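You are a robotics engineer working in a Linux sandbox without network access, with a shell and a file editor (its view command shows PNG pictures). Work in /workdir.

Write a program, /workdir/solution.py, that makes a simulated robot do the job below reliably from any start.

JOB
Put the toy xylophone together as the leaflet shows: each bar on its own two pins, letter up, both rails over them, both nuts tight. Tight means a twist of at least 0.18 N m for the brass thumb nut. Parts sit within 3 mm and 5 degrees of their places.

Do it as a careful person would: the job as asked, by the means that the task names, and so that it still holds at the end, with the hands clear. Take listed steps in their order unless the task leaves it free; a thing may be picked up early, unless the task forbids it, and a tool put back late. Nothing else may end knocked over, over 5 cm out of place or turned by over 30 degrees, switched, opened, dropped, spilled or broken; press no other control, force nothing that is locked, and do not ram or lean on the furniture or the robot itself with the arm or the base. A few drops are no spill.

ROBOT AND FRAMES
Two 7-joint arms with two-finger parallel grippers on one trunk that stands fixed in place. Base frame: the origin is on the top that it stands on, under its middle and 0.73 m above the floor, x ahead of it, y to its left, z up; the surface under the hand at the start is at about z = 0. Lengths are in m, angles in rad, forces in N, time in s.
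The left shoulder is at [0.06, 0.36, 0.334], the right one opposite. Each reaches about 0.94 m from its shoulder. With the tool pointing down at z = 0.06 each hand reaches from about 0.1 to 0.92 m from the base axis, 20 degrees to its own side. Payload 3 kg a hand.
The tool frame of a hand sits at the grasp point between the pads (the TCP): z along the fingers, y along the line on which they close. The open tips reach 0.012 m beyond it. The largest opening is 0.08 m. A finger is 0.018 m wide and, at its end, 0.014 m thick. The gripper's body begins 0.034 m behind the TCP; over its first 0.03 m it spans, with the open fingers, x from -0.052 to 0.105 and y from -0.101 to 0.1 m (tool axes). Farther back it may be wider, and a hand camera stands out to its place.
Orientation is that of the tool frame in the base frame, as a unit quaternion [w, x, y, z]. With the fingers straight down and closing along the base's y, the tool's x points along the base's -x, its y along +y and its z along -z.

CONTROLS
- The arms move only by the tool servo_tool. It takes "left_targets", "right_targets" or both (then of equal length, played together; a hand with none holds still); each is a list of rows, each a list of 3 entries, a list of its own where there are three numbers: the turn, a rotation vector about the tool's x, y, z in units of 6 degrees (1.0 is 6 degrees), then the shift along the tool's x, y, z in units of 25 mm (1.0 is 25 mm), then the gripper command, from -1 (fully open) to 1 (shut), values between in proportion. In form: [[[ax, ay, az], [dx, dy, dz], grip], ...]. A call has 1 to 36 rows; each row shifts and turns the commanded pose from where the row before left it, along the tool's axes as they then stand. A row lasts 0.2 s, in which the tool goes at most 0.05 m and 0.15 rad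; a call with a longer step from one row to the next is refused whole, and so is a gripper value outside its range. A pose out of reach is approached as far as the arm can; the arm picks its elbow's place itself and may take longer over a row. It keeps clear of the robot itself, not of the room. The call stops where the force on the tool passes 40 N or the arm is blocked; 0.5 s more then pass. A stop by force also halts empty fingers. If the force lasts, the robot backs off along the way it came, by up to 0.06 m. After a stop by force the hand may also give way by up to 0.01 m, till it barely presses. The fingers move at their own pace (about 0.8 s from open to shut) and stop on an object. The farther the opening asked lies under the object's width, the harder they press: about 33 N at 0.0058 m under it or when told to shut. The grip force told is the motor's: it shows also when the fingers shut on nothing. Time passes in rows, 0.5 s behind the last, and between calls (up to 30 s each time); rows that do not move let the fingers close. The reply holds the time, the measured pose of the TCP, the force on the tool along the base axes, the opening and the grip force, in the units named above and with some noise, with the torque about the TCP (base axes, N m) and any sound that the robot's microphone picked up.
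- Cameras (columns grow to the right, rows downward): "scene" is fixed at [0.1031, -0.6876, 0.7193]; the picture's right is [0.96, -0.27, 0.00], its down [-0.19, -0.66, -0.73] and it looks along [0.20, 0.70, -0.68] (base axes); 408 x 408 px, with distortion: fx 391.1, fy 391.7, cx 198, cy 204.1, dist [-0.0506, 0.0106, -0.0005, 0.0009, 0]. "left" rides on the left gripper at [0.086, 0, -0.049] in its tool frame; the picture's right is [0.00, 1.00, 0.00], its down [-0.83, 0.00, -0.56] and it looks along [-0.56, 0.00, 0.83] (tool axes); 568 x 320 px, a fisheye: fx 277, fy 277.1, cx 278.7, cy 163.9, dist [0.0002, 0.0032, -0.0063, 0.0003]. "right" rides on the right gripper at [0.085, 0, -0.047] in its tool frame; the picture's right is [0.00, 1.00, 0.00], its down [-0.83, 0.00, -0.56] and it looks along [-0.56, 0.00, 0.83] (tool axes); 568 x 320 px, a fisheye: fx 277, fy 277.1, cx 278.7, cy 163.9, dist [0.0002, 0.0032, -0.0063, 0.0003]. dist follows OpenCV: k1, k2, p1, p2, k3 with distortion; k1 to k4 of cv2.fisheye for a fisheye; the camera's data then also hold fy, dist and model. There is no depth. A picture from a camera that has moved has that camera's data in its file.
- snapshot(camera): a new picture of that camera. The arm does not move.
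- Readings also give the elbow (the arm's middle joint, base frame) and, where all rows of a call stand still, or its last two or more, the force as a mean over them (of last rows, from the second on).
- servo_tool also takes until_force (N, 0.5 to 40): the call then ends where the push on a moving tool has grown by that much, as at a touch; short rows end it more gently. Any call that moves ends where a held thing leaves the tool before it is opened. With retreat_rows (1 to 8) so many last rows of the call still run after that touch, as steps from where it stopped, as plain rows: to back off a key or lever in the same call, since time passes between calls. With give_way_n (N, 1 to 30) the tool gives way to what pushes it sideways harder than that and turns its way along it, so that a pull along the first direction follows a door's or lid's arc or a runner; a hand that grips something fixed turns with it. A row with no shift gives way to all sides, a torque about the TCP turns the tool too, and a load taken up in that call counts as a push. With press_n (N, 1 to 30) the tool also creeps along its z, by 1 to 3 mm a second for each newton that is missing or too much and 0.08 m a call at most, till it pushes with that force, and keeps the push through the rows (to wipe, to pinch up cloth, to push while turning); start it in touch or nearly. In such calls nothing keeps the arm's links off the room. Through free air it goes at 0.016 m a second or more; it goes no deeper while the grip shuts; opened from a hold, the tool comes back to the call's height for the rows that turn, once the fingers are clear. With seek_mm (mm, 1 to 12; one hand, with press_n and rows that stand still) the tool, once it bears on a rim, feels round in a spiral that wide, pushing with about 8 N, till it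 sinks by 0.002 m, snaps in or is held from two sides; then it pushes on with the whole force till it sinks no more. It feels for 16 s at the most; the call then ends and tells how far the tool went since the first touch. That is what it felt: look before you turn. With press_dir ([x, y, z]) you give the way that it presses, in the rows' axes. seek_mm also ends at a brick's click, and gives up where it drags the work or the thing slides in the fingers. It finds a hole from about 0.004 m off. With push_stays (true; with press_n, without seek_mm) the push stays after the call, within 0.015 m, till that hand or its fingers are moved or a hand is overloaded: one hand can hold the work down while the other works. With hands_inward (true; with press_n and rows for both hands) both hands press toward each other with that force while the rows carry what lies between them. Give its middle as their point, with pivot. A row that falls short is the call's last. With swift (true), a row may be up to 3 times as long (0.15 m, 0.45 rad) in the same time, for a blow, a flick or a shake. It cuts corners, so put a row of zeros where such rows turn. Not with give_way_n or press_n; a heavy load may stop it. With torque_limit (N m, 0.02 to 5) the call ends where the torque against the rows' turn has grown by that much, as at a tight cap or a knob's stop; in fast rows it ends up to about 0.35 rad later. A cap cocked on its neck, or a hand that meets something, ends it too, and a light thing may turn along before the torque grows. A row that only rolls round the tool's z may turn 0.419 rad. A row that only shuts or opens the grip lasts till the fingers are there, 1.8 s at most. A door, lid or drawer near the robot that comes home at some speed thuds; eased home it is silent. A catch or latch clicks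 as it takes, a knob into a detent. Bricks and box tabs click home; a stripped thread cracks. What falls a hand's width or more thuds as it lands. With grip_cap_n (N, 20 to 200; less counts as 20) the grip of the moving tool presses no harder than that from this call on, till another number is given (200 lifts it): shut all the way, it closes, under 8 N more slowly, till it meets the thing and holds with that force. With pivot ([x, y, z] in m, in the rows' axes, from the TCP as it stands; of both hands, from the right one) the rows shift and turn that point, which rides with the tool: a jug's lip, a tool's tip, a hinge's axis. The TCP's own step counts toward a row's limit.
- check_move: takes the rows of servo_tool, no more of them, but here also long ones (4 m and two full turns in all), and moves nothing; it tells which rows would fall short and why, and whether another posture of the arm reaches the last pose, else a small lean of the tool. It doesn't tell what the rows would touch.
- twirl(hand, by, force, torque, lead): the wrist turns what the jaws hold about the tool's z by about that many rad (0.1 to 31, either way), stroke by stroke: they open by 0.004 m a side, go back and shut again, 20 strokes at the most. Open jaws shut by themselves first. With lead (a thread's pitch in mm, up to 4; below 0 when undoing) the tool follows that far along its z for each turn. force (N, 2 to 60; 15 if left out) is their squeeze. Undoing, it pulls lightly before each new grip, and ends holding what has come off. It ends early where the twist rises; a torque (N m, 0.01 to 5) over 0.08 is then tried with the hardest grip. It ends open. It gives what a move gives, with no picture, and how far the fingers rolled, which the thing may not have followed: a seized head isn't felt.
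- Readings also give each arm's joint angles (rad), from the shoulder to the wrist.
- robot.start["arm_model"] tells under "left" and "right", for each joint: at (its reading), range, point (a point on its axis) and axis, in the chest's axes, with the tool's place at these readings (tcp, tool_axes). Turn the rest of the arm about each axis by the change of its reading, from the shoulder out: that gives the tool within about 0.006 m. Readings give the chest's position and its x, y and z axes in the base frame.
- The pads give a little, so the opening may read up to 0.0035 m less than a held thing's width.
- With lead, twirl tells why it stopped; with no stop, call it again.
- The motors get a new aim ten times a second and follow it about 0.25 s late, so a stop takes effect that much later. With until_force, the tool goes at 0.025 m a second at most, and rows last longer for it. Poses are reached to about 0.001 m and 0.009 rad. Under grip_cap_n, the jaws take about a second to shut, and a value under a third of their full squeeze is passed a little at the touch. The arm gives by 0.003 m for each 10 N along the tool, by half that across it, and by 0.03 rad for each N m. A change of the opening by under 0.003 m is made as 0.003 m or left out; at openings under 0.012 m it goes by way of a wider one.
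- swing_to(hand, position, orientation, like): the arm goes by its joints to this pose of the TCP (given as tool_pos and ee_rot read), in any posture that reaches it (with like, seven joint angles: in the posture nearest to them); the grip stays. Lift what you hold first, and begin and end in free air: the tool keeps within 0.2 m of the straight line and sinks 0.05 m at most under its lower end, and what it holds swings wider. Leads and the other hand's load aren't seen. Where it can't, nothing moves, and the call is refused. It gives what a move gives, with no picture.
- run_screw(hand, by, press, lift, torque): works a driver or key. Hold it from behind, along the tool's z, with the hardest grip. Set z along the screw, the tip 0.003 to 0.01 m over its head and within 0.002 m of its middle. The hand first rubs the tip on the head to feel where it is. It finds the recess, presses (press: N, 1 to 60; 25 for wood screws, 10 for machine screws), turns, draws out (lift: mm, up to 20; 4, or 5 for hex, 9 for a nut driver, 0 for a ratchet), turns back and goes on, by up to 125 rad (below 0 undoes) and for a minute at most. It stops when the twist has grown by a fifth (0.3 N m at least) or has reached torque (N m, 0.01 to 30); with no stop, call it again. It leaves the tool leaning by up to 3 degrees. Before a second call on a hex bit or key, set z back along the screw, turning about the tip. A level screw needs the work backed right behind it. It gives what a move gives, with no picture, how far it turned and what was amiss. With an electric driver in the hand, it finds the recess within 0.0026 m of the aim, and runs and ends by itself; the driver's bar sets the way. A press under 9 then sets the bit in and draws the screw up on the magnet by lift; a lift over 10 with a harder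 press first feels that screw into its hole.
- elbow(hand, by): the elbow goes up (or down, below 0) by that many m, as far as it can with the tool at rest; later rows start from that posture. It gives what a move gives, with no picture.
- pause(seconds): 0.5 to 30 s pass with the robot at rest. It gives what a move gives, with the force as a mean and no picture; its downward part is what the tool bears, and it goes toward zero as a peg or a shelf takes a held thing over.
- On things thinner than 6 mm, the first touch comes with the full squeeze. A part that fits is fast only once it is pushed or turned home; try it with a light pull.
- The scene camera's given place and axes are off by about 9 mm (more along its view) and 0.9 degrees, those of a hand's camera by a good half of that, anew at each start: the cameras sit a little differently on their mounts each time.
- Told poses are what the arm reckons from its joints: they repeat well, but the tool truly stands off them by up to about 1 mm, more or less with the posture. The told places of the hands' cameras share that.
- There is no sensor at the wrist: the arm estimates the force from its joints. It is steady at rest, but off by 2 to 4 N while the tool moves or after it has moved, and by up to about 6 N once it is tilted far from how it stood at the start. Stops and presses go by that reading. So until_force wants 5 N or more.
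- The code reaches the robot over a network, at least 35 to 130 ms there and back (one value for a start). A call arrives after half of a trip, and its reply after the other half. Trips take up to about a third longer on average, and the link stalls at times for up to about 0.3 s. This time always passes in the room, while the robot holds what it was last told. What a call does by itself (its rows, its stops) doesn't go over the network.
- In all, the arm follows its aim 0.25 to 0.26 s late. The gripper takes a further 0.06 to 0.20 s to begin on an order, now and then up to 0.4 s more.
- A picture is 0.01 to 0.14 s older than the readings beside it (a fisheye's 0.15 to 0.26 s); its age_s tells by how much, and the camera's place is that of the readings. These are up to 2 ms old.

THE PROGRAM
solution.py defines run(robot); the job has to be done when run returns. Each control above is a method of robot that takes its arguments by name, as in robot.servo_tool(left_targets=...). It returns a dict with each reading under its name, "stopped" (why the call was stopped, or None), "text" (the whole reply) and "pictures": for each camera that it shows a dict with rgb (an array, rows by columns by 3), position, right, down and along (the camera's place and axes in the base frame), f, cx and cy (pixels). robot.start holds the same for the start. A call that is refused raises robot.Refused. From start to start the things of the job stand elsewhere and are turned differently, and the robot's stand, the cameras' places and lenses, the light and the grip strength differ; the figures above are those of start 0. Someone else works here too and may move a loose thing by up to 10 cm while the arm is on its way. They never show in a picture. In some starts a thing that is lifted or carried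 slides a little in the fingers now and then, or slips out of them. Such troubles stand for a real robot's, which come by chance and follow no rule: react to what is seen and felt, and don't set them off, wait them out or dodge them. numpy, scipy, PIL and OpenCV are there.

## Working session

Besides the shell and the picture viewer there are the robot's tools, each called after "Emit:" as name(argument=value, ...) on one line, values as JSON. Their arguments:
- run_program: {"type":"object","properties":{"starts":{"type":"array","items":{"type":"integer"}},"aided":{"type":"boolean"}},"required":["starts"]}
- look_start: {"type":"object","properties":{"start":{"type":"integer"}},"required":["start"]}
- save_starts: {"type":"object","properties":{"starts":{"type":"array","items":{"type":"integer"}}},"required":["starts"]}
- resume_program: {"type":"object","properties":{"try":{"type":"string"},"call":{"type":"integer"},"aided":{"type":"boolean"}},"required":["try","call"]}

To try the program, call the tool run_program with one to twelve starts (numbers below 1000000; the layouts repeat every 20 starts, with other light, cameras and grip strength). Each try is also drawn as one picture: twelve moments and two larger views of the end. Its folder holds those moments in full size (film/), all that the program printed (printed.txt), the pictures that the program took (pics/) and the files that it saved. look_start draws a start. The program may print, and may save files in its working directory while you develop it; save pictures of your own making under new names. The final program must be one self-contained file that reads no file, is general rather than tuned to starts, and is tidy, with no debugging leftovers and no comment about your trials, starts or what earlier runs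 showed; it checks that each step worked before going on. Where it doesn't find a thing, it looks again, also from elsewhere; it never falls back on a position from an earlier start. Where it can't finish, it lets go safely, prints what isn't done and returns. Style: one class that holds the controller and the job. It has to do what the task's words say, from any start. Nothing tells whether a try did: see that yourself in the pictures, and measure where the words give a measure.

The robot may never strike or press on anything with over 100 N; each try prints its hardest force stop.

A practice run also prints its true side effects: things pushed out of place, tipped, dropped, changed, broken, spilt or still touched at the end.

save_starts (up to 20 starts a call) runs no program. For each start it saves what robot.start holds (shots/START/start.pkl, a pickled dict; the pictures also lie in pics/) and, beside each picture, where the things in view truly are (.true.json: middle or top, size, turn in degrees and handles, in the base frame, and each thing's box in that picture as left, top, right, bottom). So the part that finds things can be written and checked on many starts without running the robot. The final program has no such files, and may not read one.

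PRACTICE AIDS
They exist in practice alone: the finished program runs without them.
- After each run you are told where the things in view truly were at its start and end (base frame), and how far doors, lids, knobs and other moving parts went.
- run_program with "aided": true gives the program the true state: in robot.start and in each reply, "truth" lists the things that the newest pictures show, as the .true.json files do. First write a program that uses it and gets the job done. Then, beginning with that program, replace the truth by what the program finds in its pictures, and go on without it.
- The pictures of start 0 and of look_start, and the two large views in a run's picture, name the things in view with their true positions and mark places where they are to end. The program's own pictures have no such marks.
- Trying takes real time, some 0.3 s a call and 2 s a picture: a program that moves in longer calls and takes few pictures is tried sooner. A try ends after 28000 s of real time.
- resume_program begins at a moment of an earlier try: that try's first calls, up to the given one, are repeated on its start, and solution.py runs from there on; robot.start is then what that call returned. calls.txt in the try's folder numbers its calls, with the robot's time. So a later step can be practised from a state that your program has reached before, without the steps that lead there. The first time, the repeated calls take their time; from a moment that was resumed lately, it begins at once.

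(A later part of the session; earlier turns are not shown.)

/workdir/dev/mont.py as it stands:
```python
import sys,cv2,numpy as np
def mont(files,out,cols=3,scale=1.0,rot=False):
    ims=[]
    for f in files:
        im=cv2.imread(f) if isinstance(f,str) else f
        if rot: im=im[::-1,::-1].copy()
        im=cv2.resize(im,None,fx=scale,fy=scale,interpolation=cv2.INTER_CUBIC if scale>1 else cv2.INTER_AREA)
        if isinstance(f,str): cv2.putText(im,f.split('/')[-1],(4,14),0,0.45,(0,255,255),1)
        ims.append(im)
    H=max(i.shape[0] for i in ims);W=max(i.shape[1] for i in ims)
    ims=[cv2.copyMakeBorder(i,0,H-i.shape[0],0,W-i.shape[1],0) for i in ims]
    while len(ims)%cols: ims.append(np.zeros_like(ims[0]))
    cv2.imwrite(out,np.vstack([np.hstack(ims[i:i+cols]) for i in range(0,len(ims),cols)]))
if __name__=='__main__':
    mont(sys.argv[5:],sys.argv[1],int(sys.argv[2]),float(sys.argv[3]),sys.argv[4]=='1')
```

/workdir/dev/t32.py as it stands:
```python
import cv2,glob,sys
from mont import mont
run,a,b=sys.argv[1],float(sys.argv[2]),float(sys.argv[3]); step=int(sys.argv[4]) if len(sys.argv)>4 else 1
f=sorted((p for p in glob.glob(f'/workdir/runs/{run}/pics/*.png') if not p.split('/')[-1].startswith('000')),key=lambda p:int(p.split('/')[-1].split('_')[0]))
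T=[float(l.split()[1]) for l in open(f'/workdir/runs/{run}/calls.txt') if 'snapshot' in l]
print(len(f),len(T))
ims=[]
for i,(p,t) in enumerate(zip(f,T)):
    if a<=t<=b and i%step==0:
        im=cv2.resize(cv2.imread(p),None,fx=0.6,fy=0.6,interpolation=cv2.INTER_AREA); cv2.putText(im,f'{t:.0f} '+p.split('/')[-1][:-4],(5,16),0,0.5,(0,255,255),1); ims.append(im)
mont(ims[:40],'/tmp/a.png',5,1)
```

View /tmp/b.png

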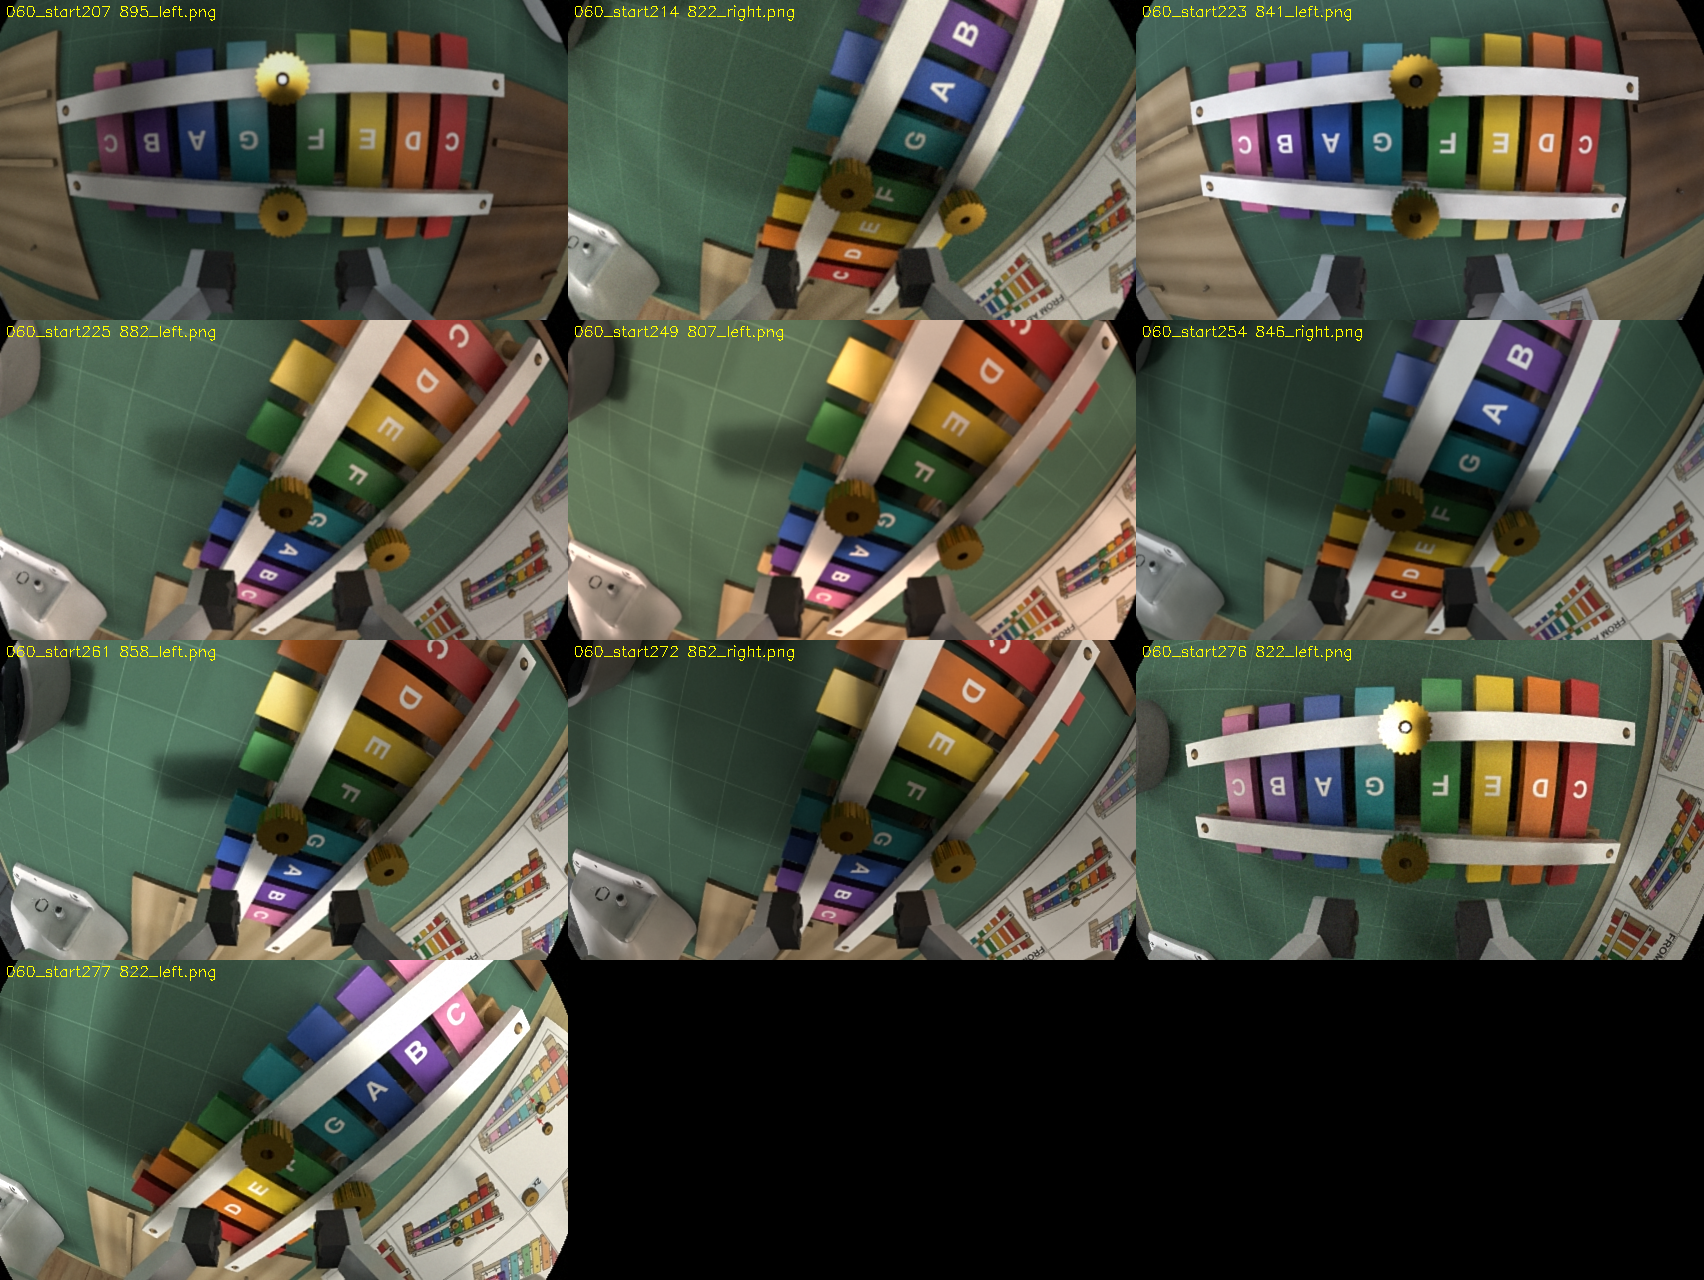

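View /tmp/a.png

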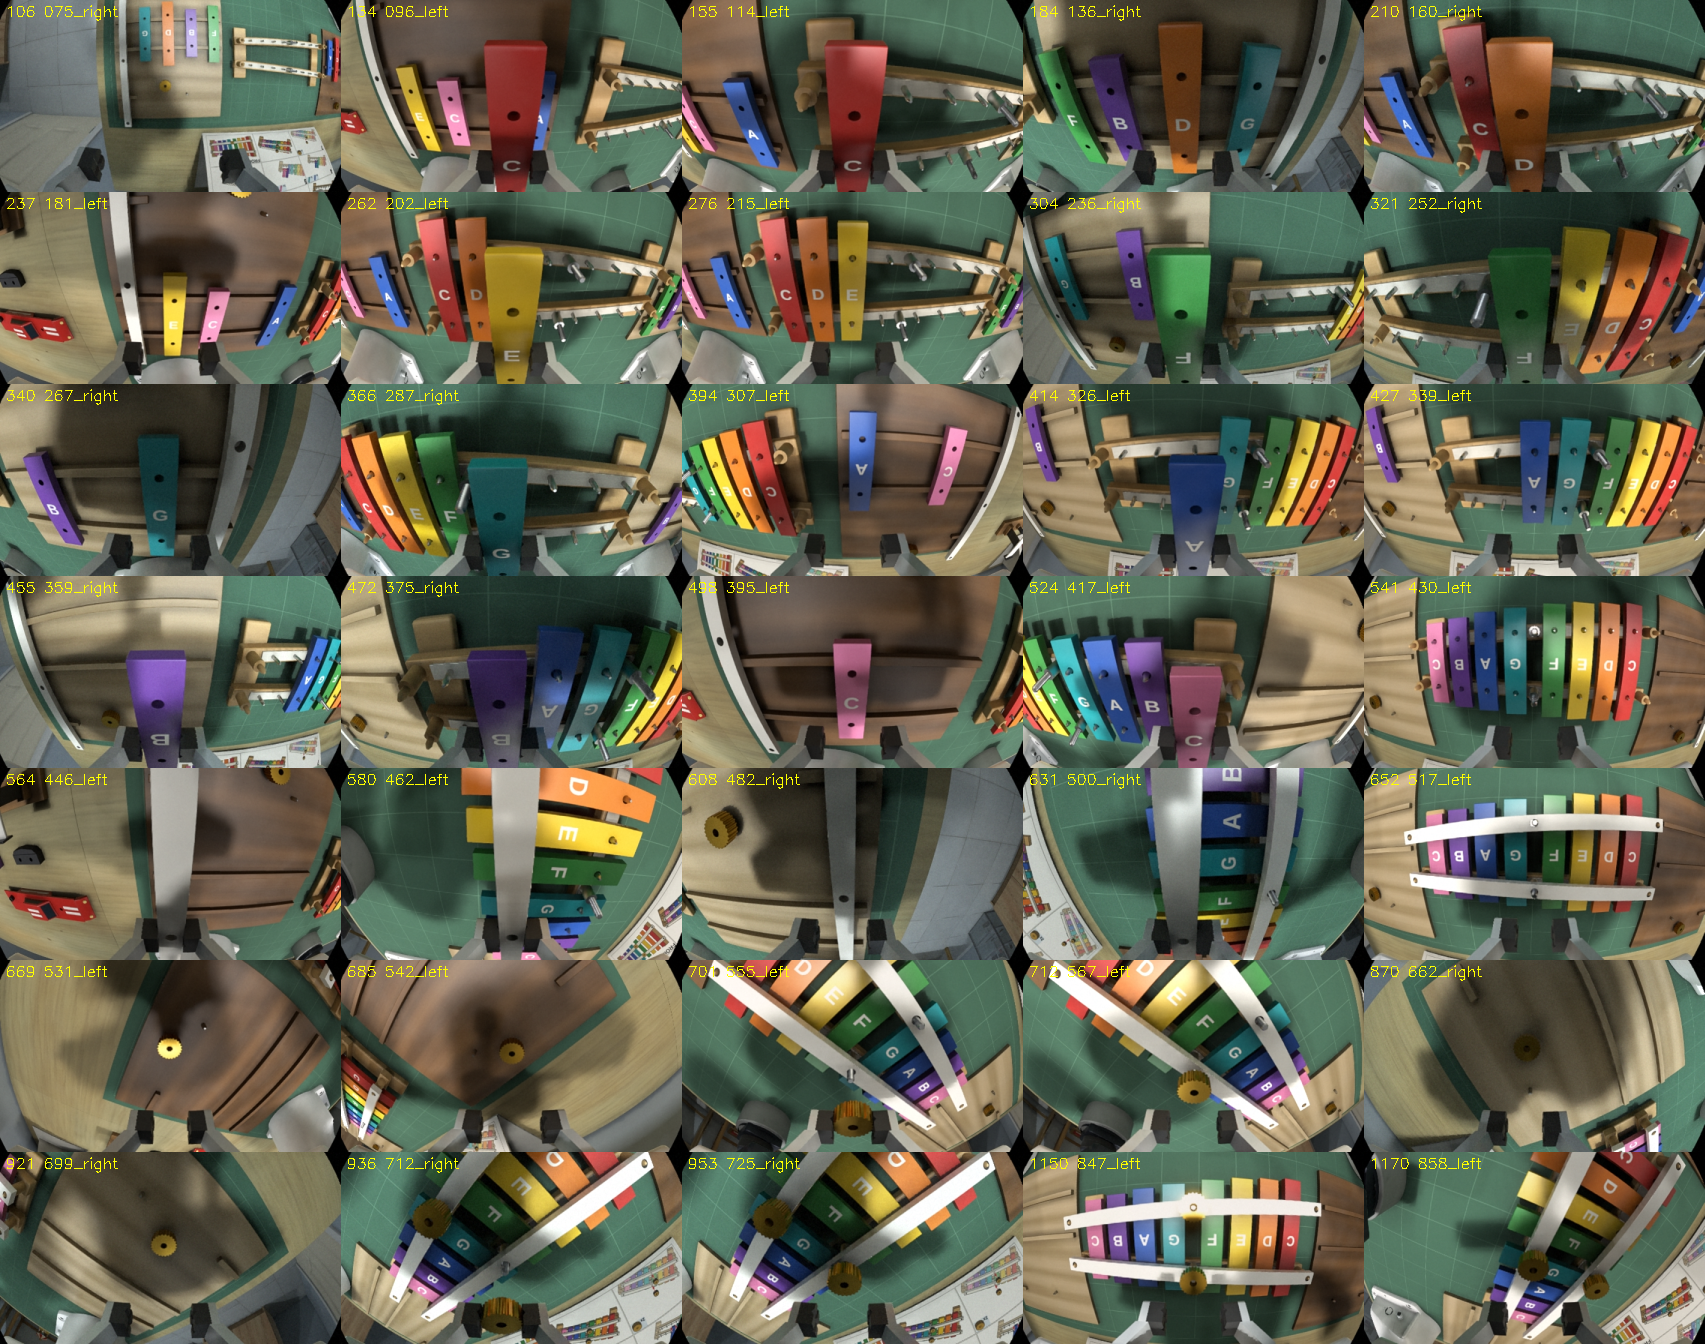

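```bash
cd /workdir/dev; python3 t32.py 055_start138 330 860 2; cp /tmp/a.png /tmp/a1.png; python3 t32.py 055_start128 880 1120 1; cp /tmp/a.png /tmp/a2.png; python3 t32.py 060_start254 430 800 2; cp /tmp/a.png /tmp/a3.png; python3 t32.py 055_start133 850 985 1;  cp /tmp/a.png /tmp/a4.png; python3 -c "
import cv2,numpy as np
cv2.imwrite('/tmp/c1.png',np.vstack([cv2.imread('/tmp/a1.png'),cv2.imread('/tmp/a4.png')]))
cv2.imwrite('/tmp/c2.png',np.vstack([cv2.imread('/tmp/a2.png'),cv2.imread('/tmp/a3.png')]))"; cmp ../solution.py final_v11.py && echo same
```

```text
133 133
143 143
123 123
130 130
same
```

View /tmp/c1.png

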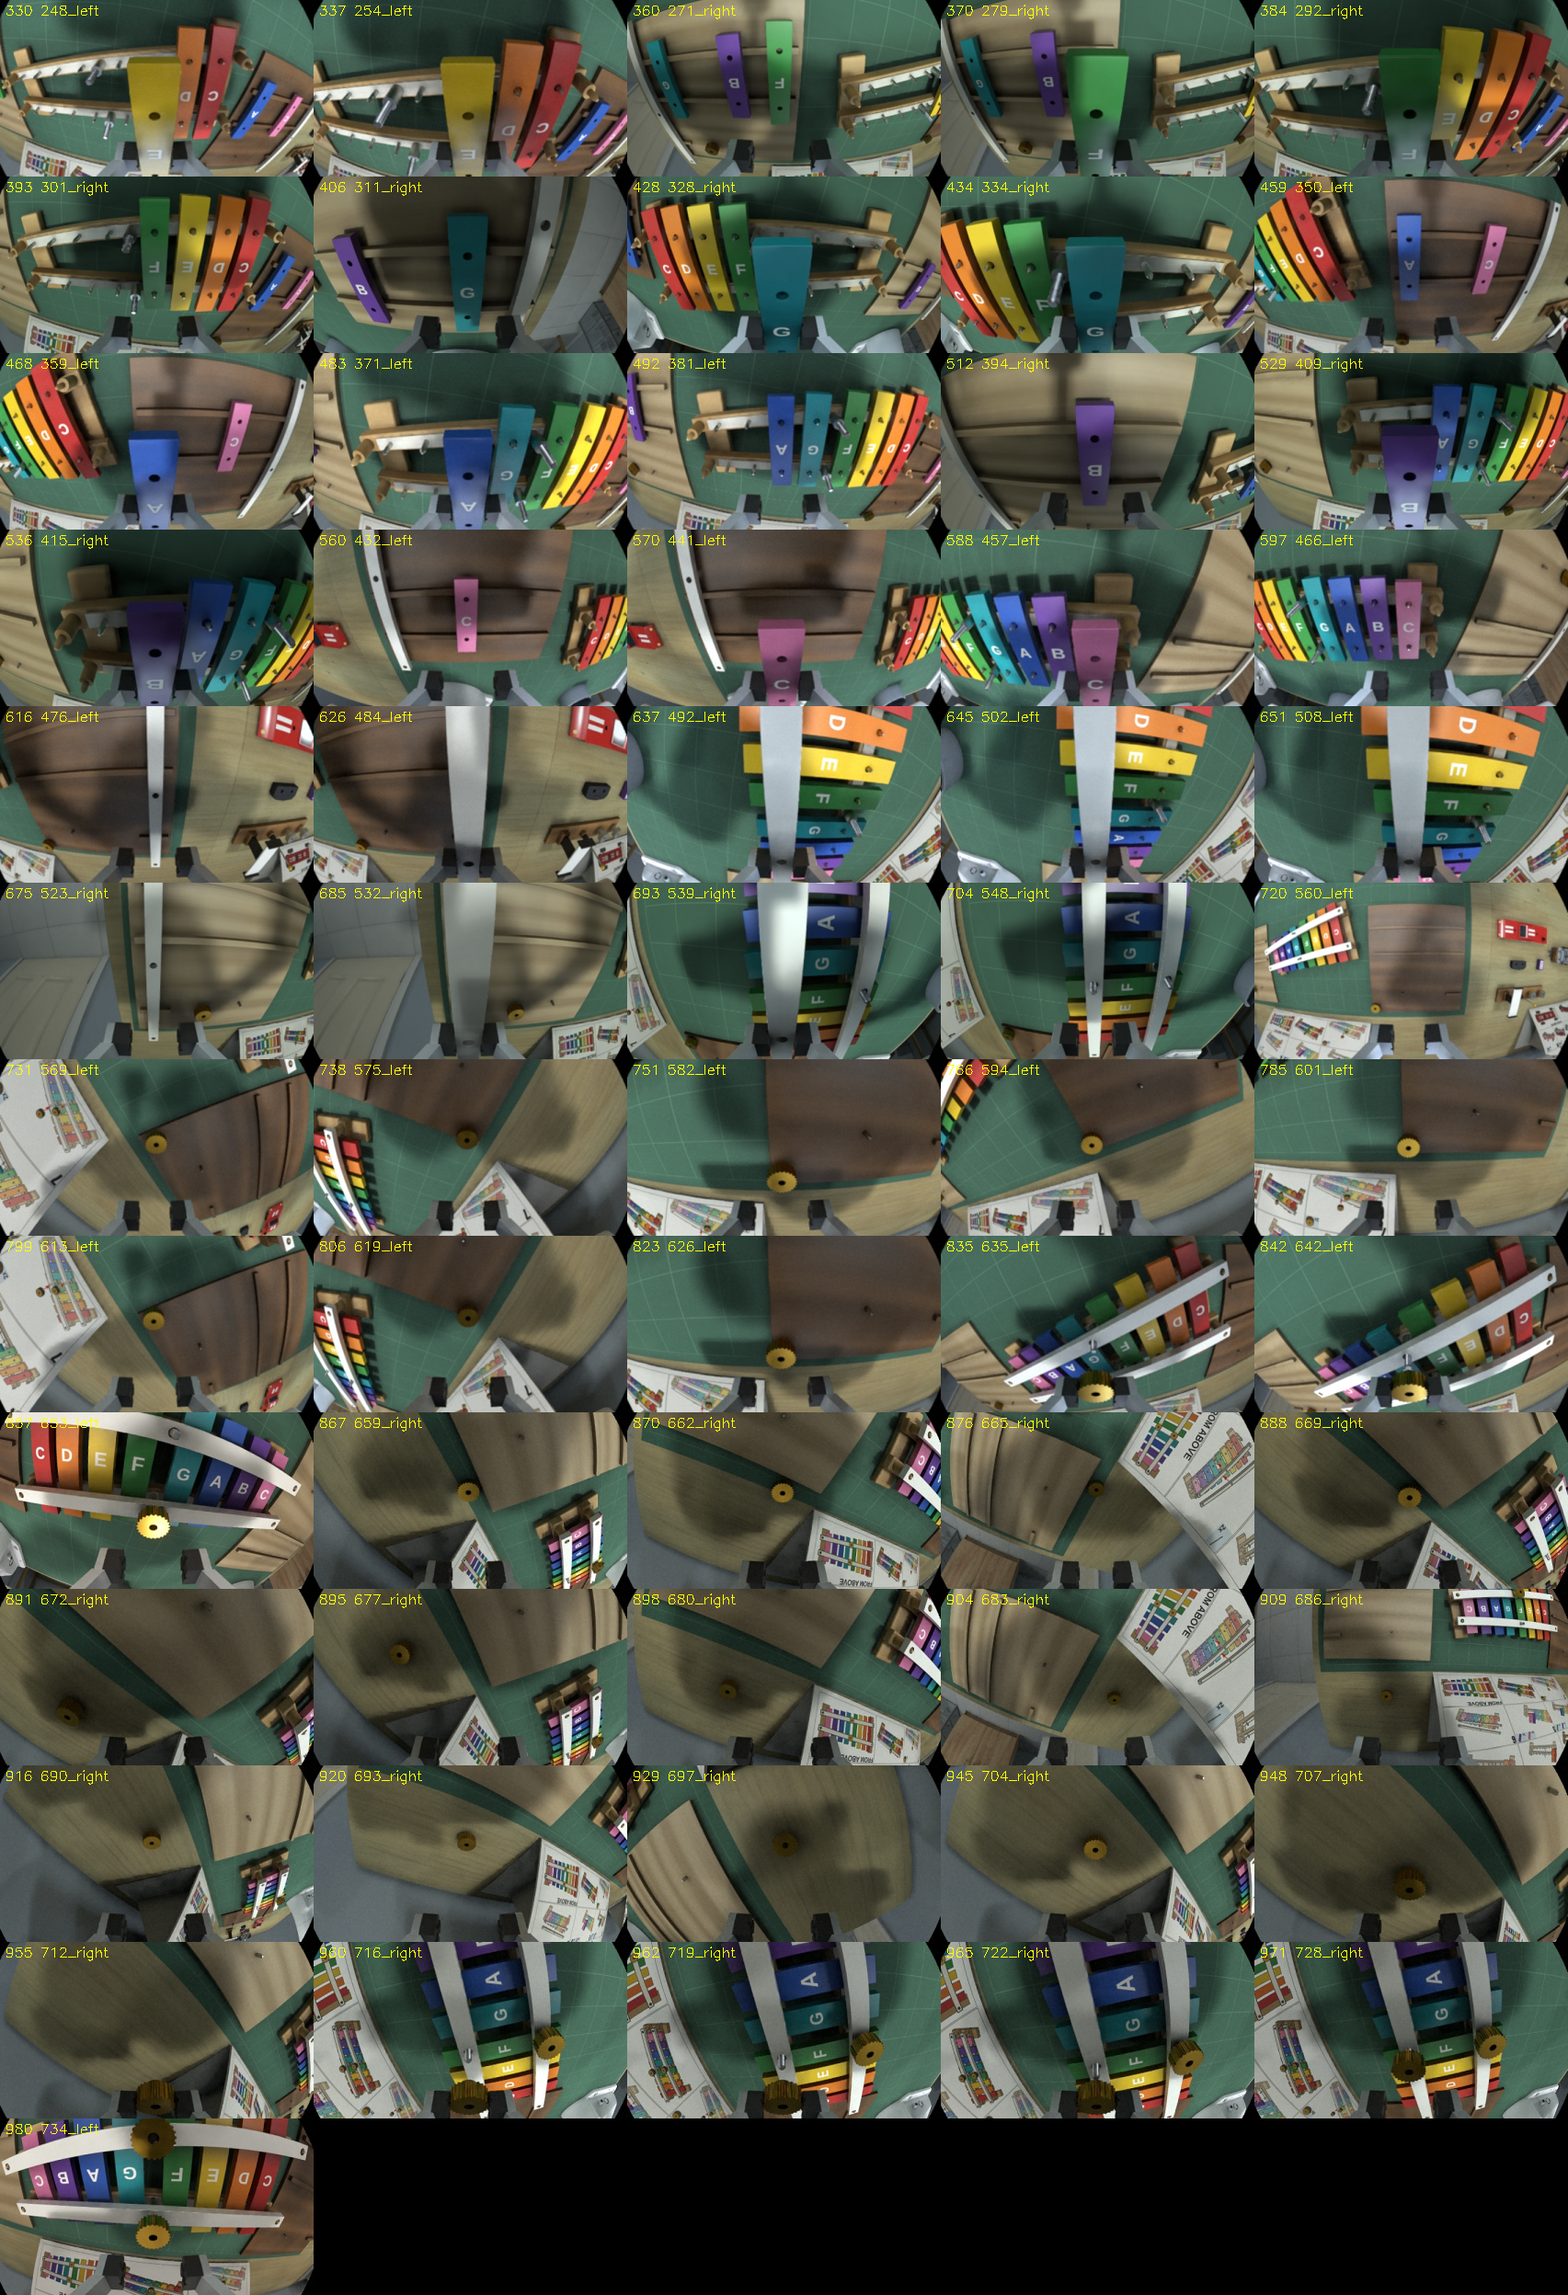

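View /tmp/c2.png

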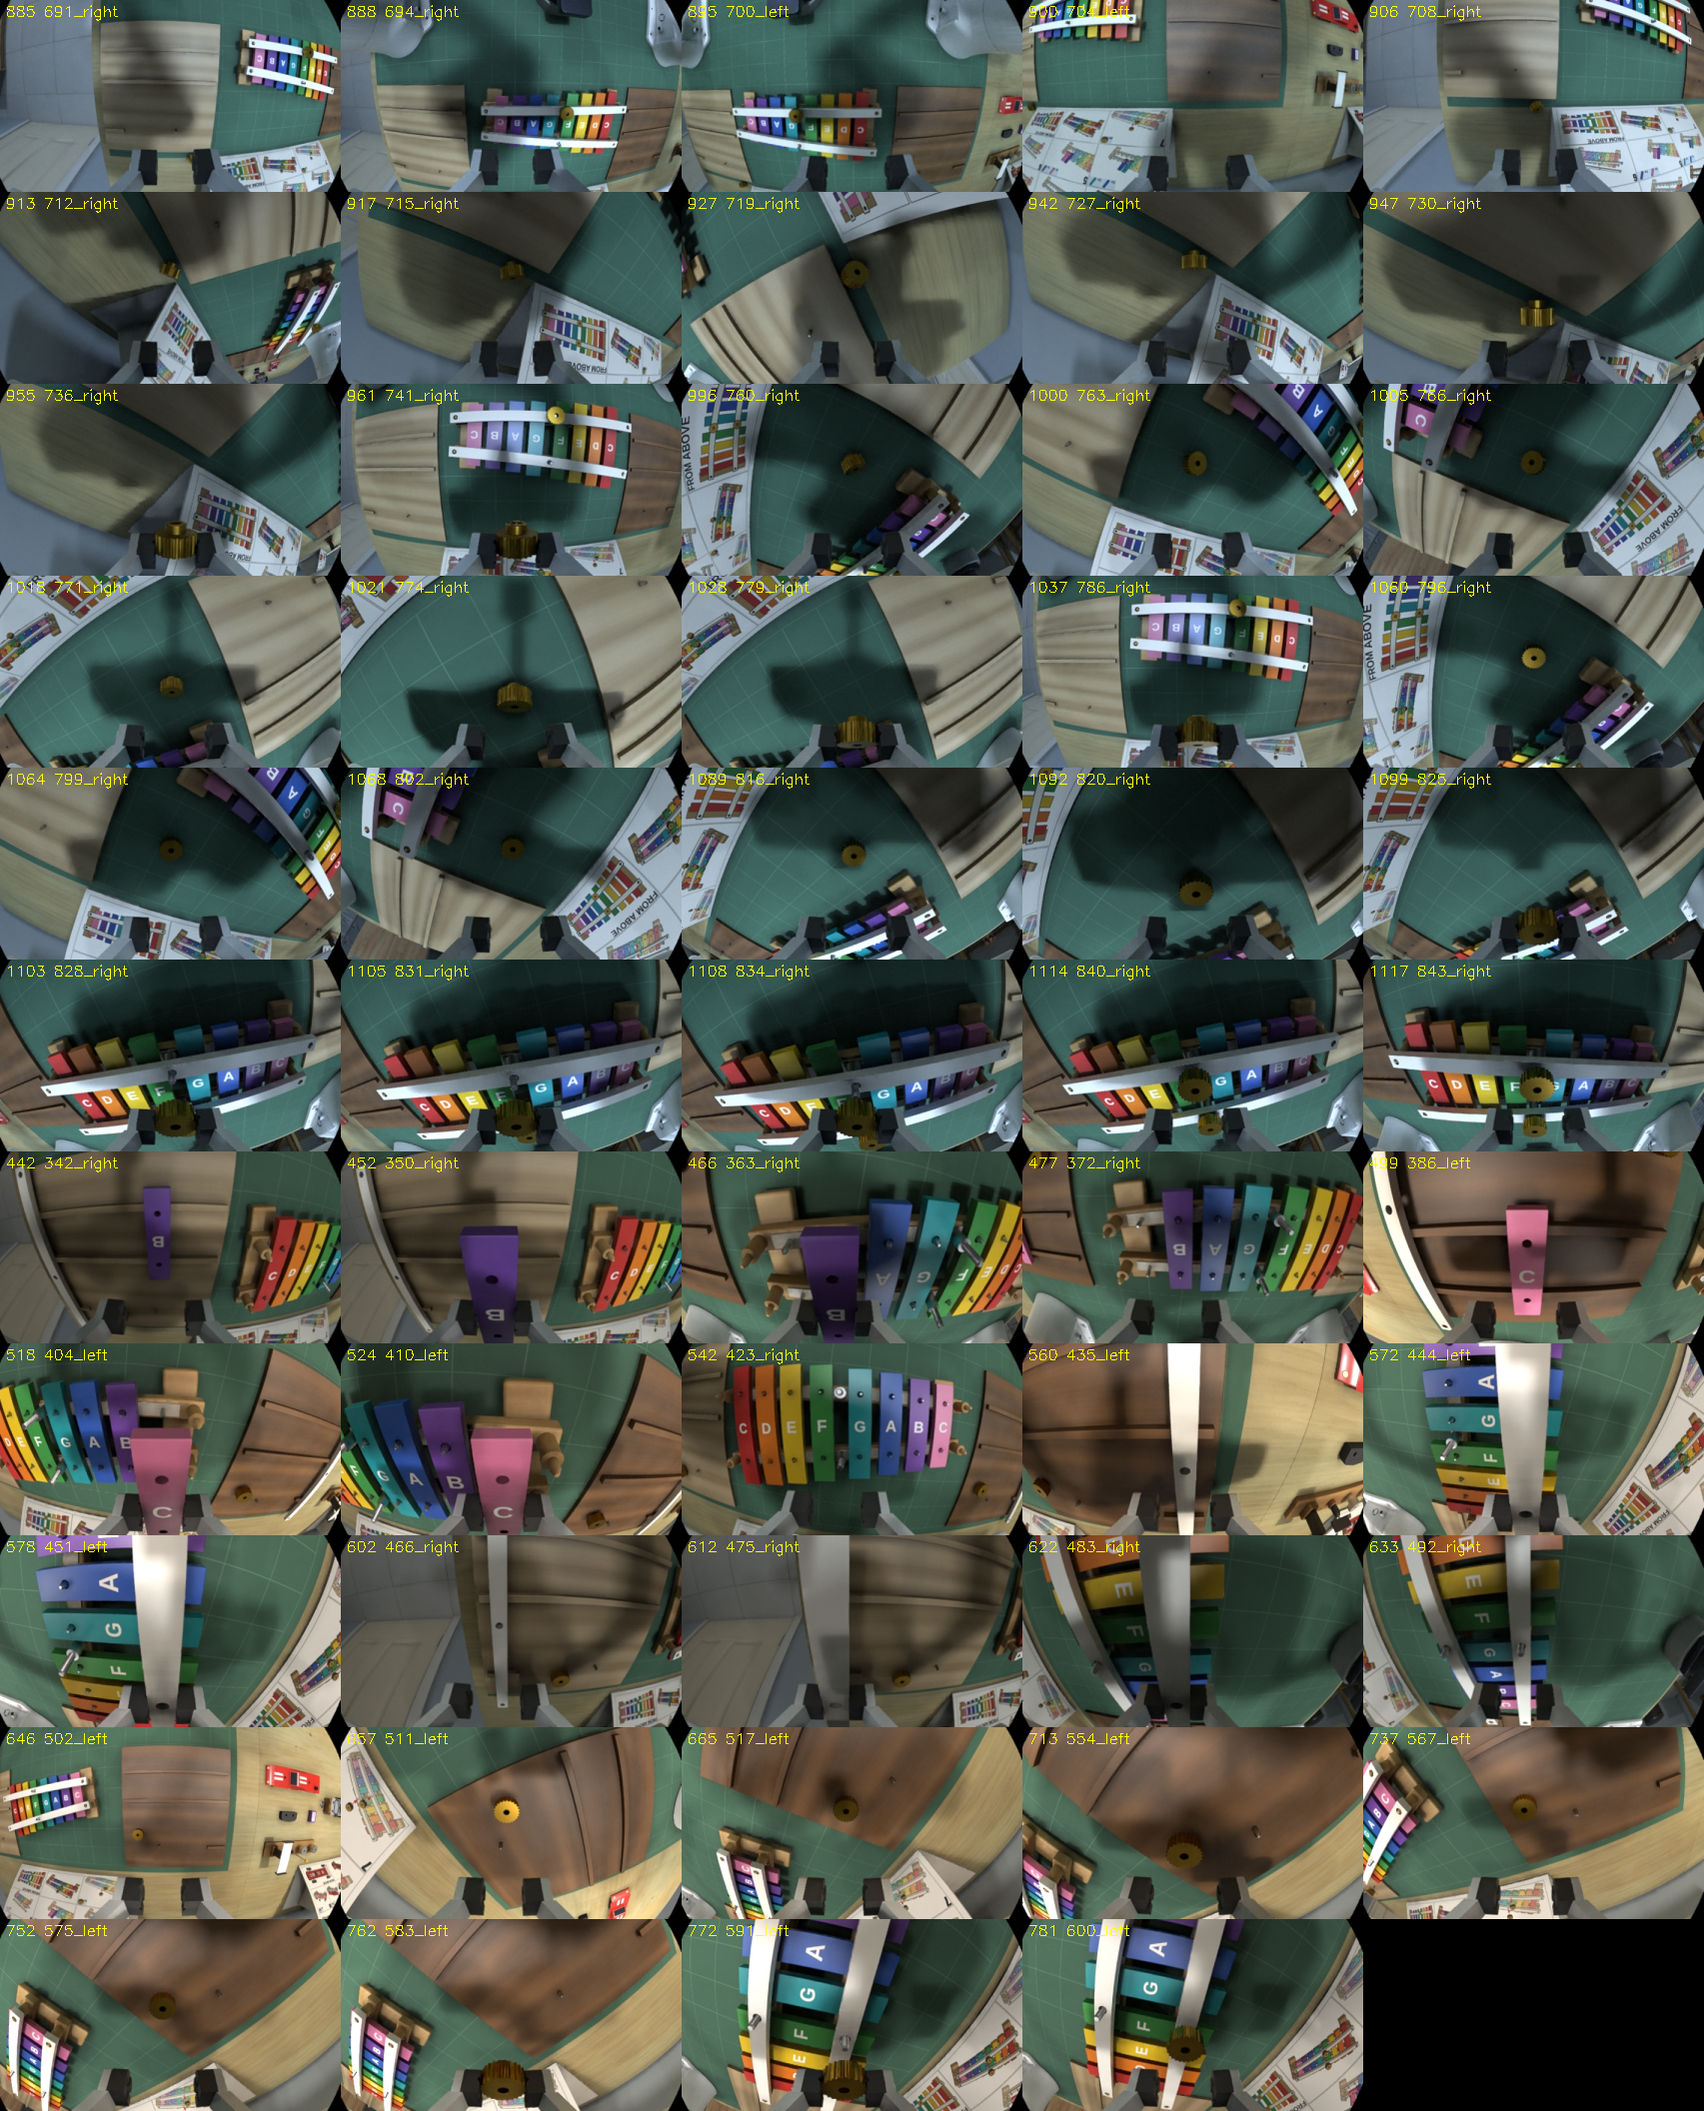

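```bash
cd /workdir && cmp solution.py dev/final_v11.py && echo identical && python3 -c "import ast;t=ast.parse(open('solution.py').read());print([type(n).__name__+':'+getattr(n,'name','') for n in t.body if isinstance(n,(ast.ClassDef,ast.FunctionDef))])" && wc -l solution.py && grep -nE "open\(|pickle|truth|imread|imwrite" solution.py | head
```

```text
identical
['FunctionDef:unit', 'FunctionDef:pose', 'FunctionDef:inverse', 'FunctionDef:carry', 'FunctionDef:turn_of', 'FunctionDef:yaw_of', 'FunctionDef:tilt_of', 'FunctionDef:level', 'FunctionDef:raised', 'FunctionDef:angle_of', 'FunctionDef:grid', 'FunctionDef:solid', 'FunctionDef:upright', 'FunctionDef:mouths', 'FunctionDef:beam_y', 'FunctionDef:thing', 'FunctionDef:make_mat', 'FunctionDef:make_frame', 'FunctionDef:make_bar', 'FunctionDef:make_rail', 'FunctionDef:make_nut', 'FunctionDef:make_leaflet', 'FunctionDef:finger_solids', 'FunctionDef:shows_no_holes', 'FunctionDef:settled', 'FunctionDef:top_grip', 'FunctionDef:side_grips', 'FunctionDef:nut_grips', 'FunctionDef:strips', 'FunctionDef:hand_points', 'FunctionDef:lowest_point', 'FunctionDef:placed', 'FunctionDef:grown', 'FunctionDef:outline', 'FunctionDef:ray_entries', 'FunctionDef:pixels', 'FunctionDef:in_picture', 'FunctionDef:colours_at', 'FunctionDef:tone_of', 'FunctionDef:balance', 'FunctionDef:likeness', 'FunctionDef:contrast', 'FunctionDef:find_edges', 'FunctionDef:attitudes', 'FunctionDef:glyph', 'FunctionDef:footprint', 'FunctionDef:make_arm', 'FunctionDef:forward', 'FunctionDef:distance', 'FunctionDef:jacobian', 'FunctionDef:solve', 'FunctionDef:balls', 'FunctionDef:corner_gaps', 'FunctionDef:ball_gaps', 'ClassDef:Xylophone', 'FunctionDef:run']
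1574 solution.py
```

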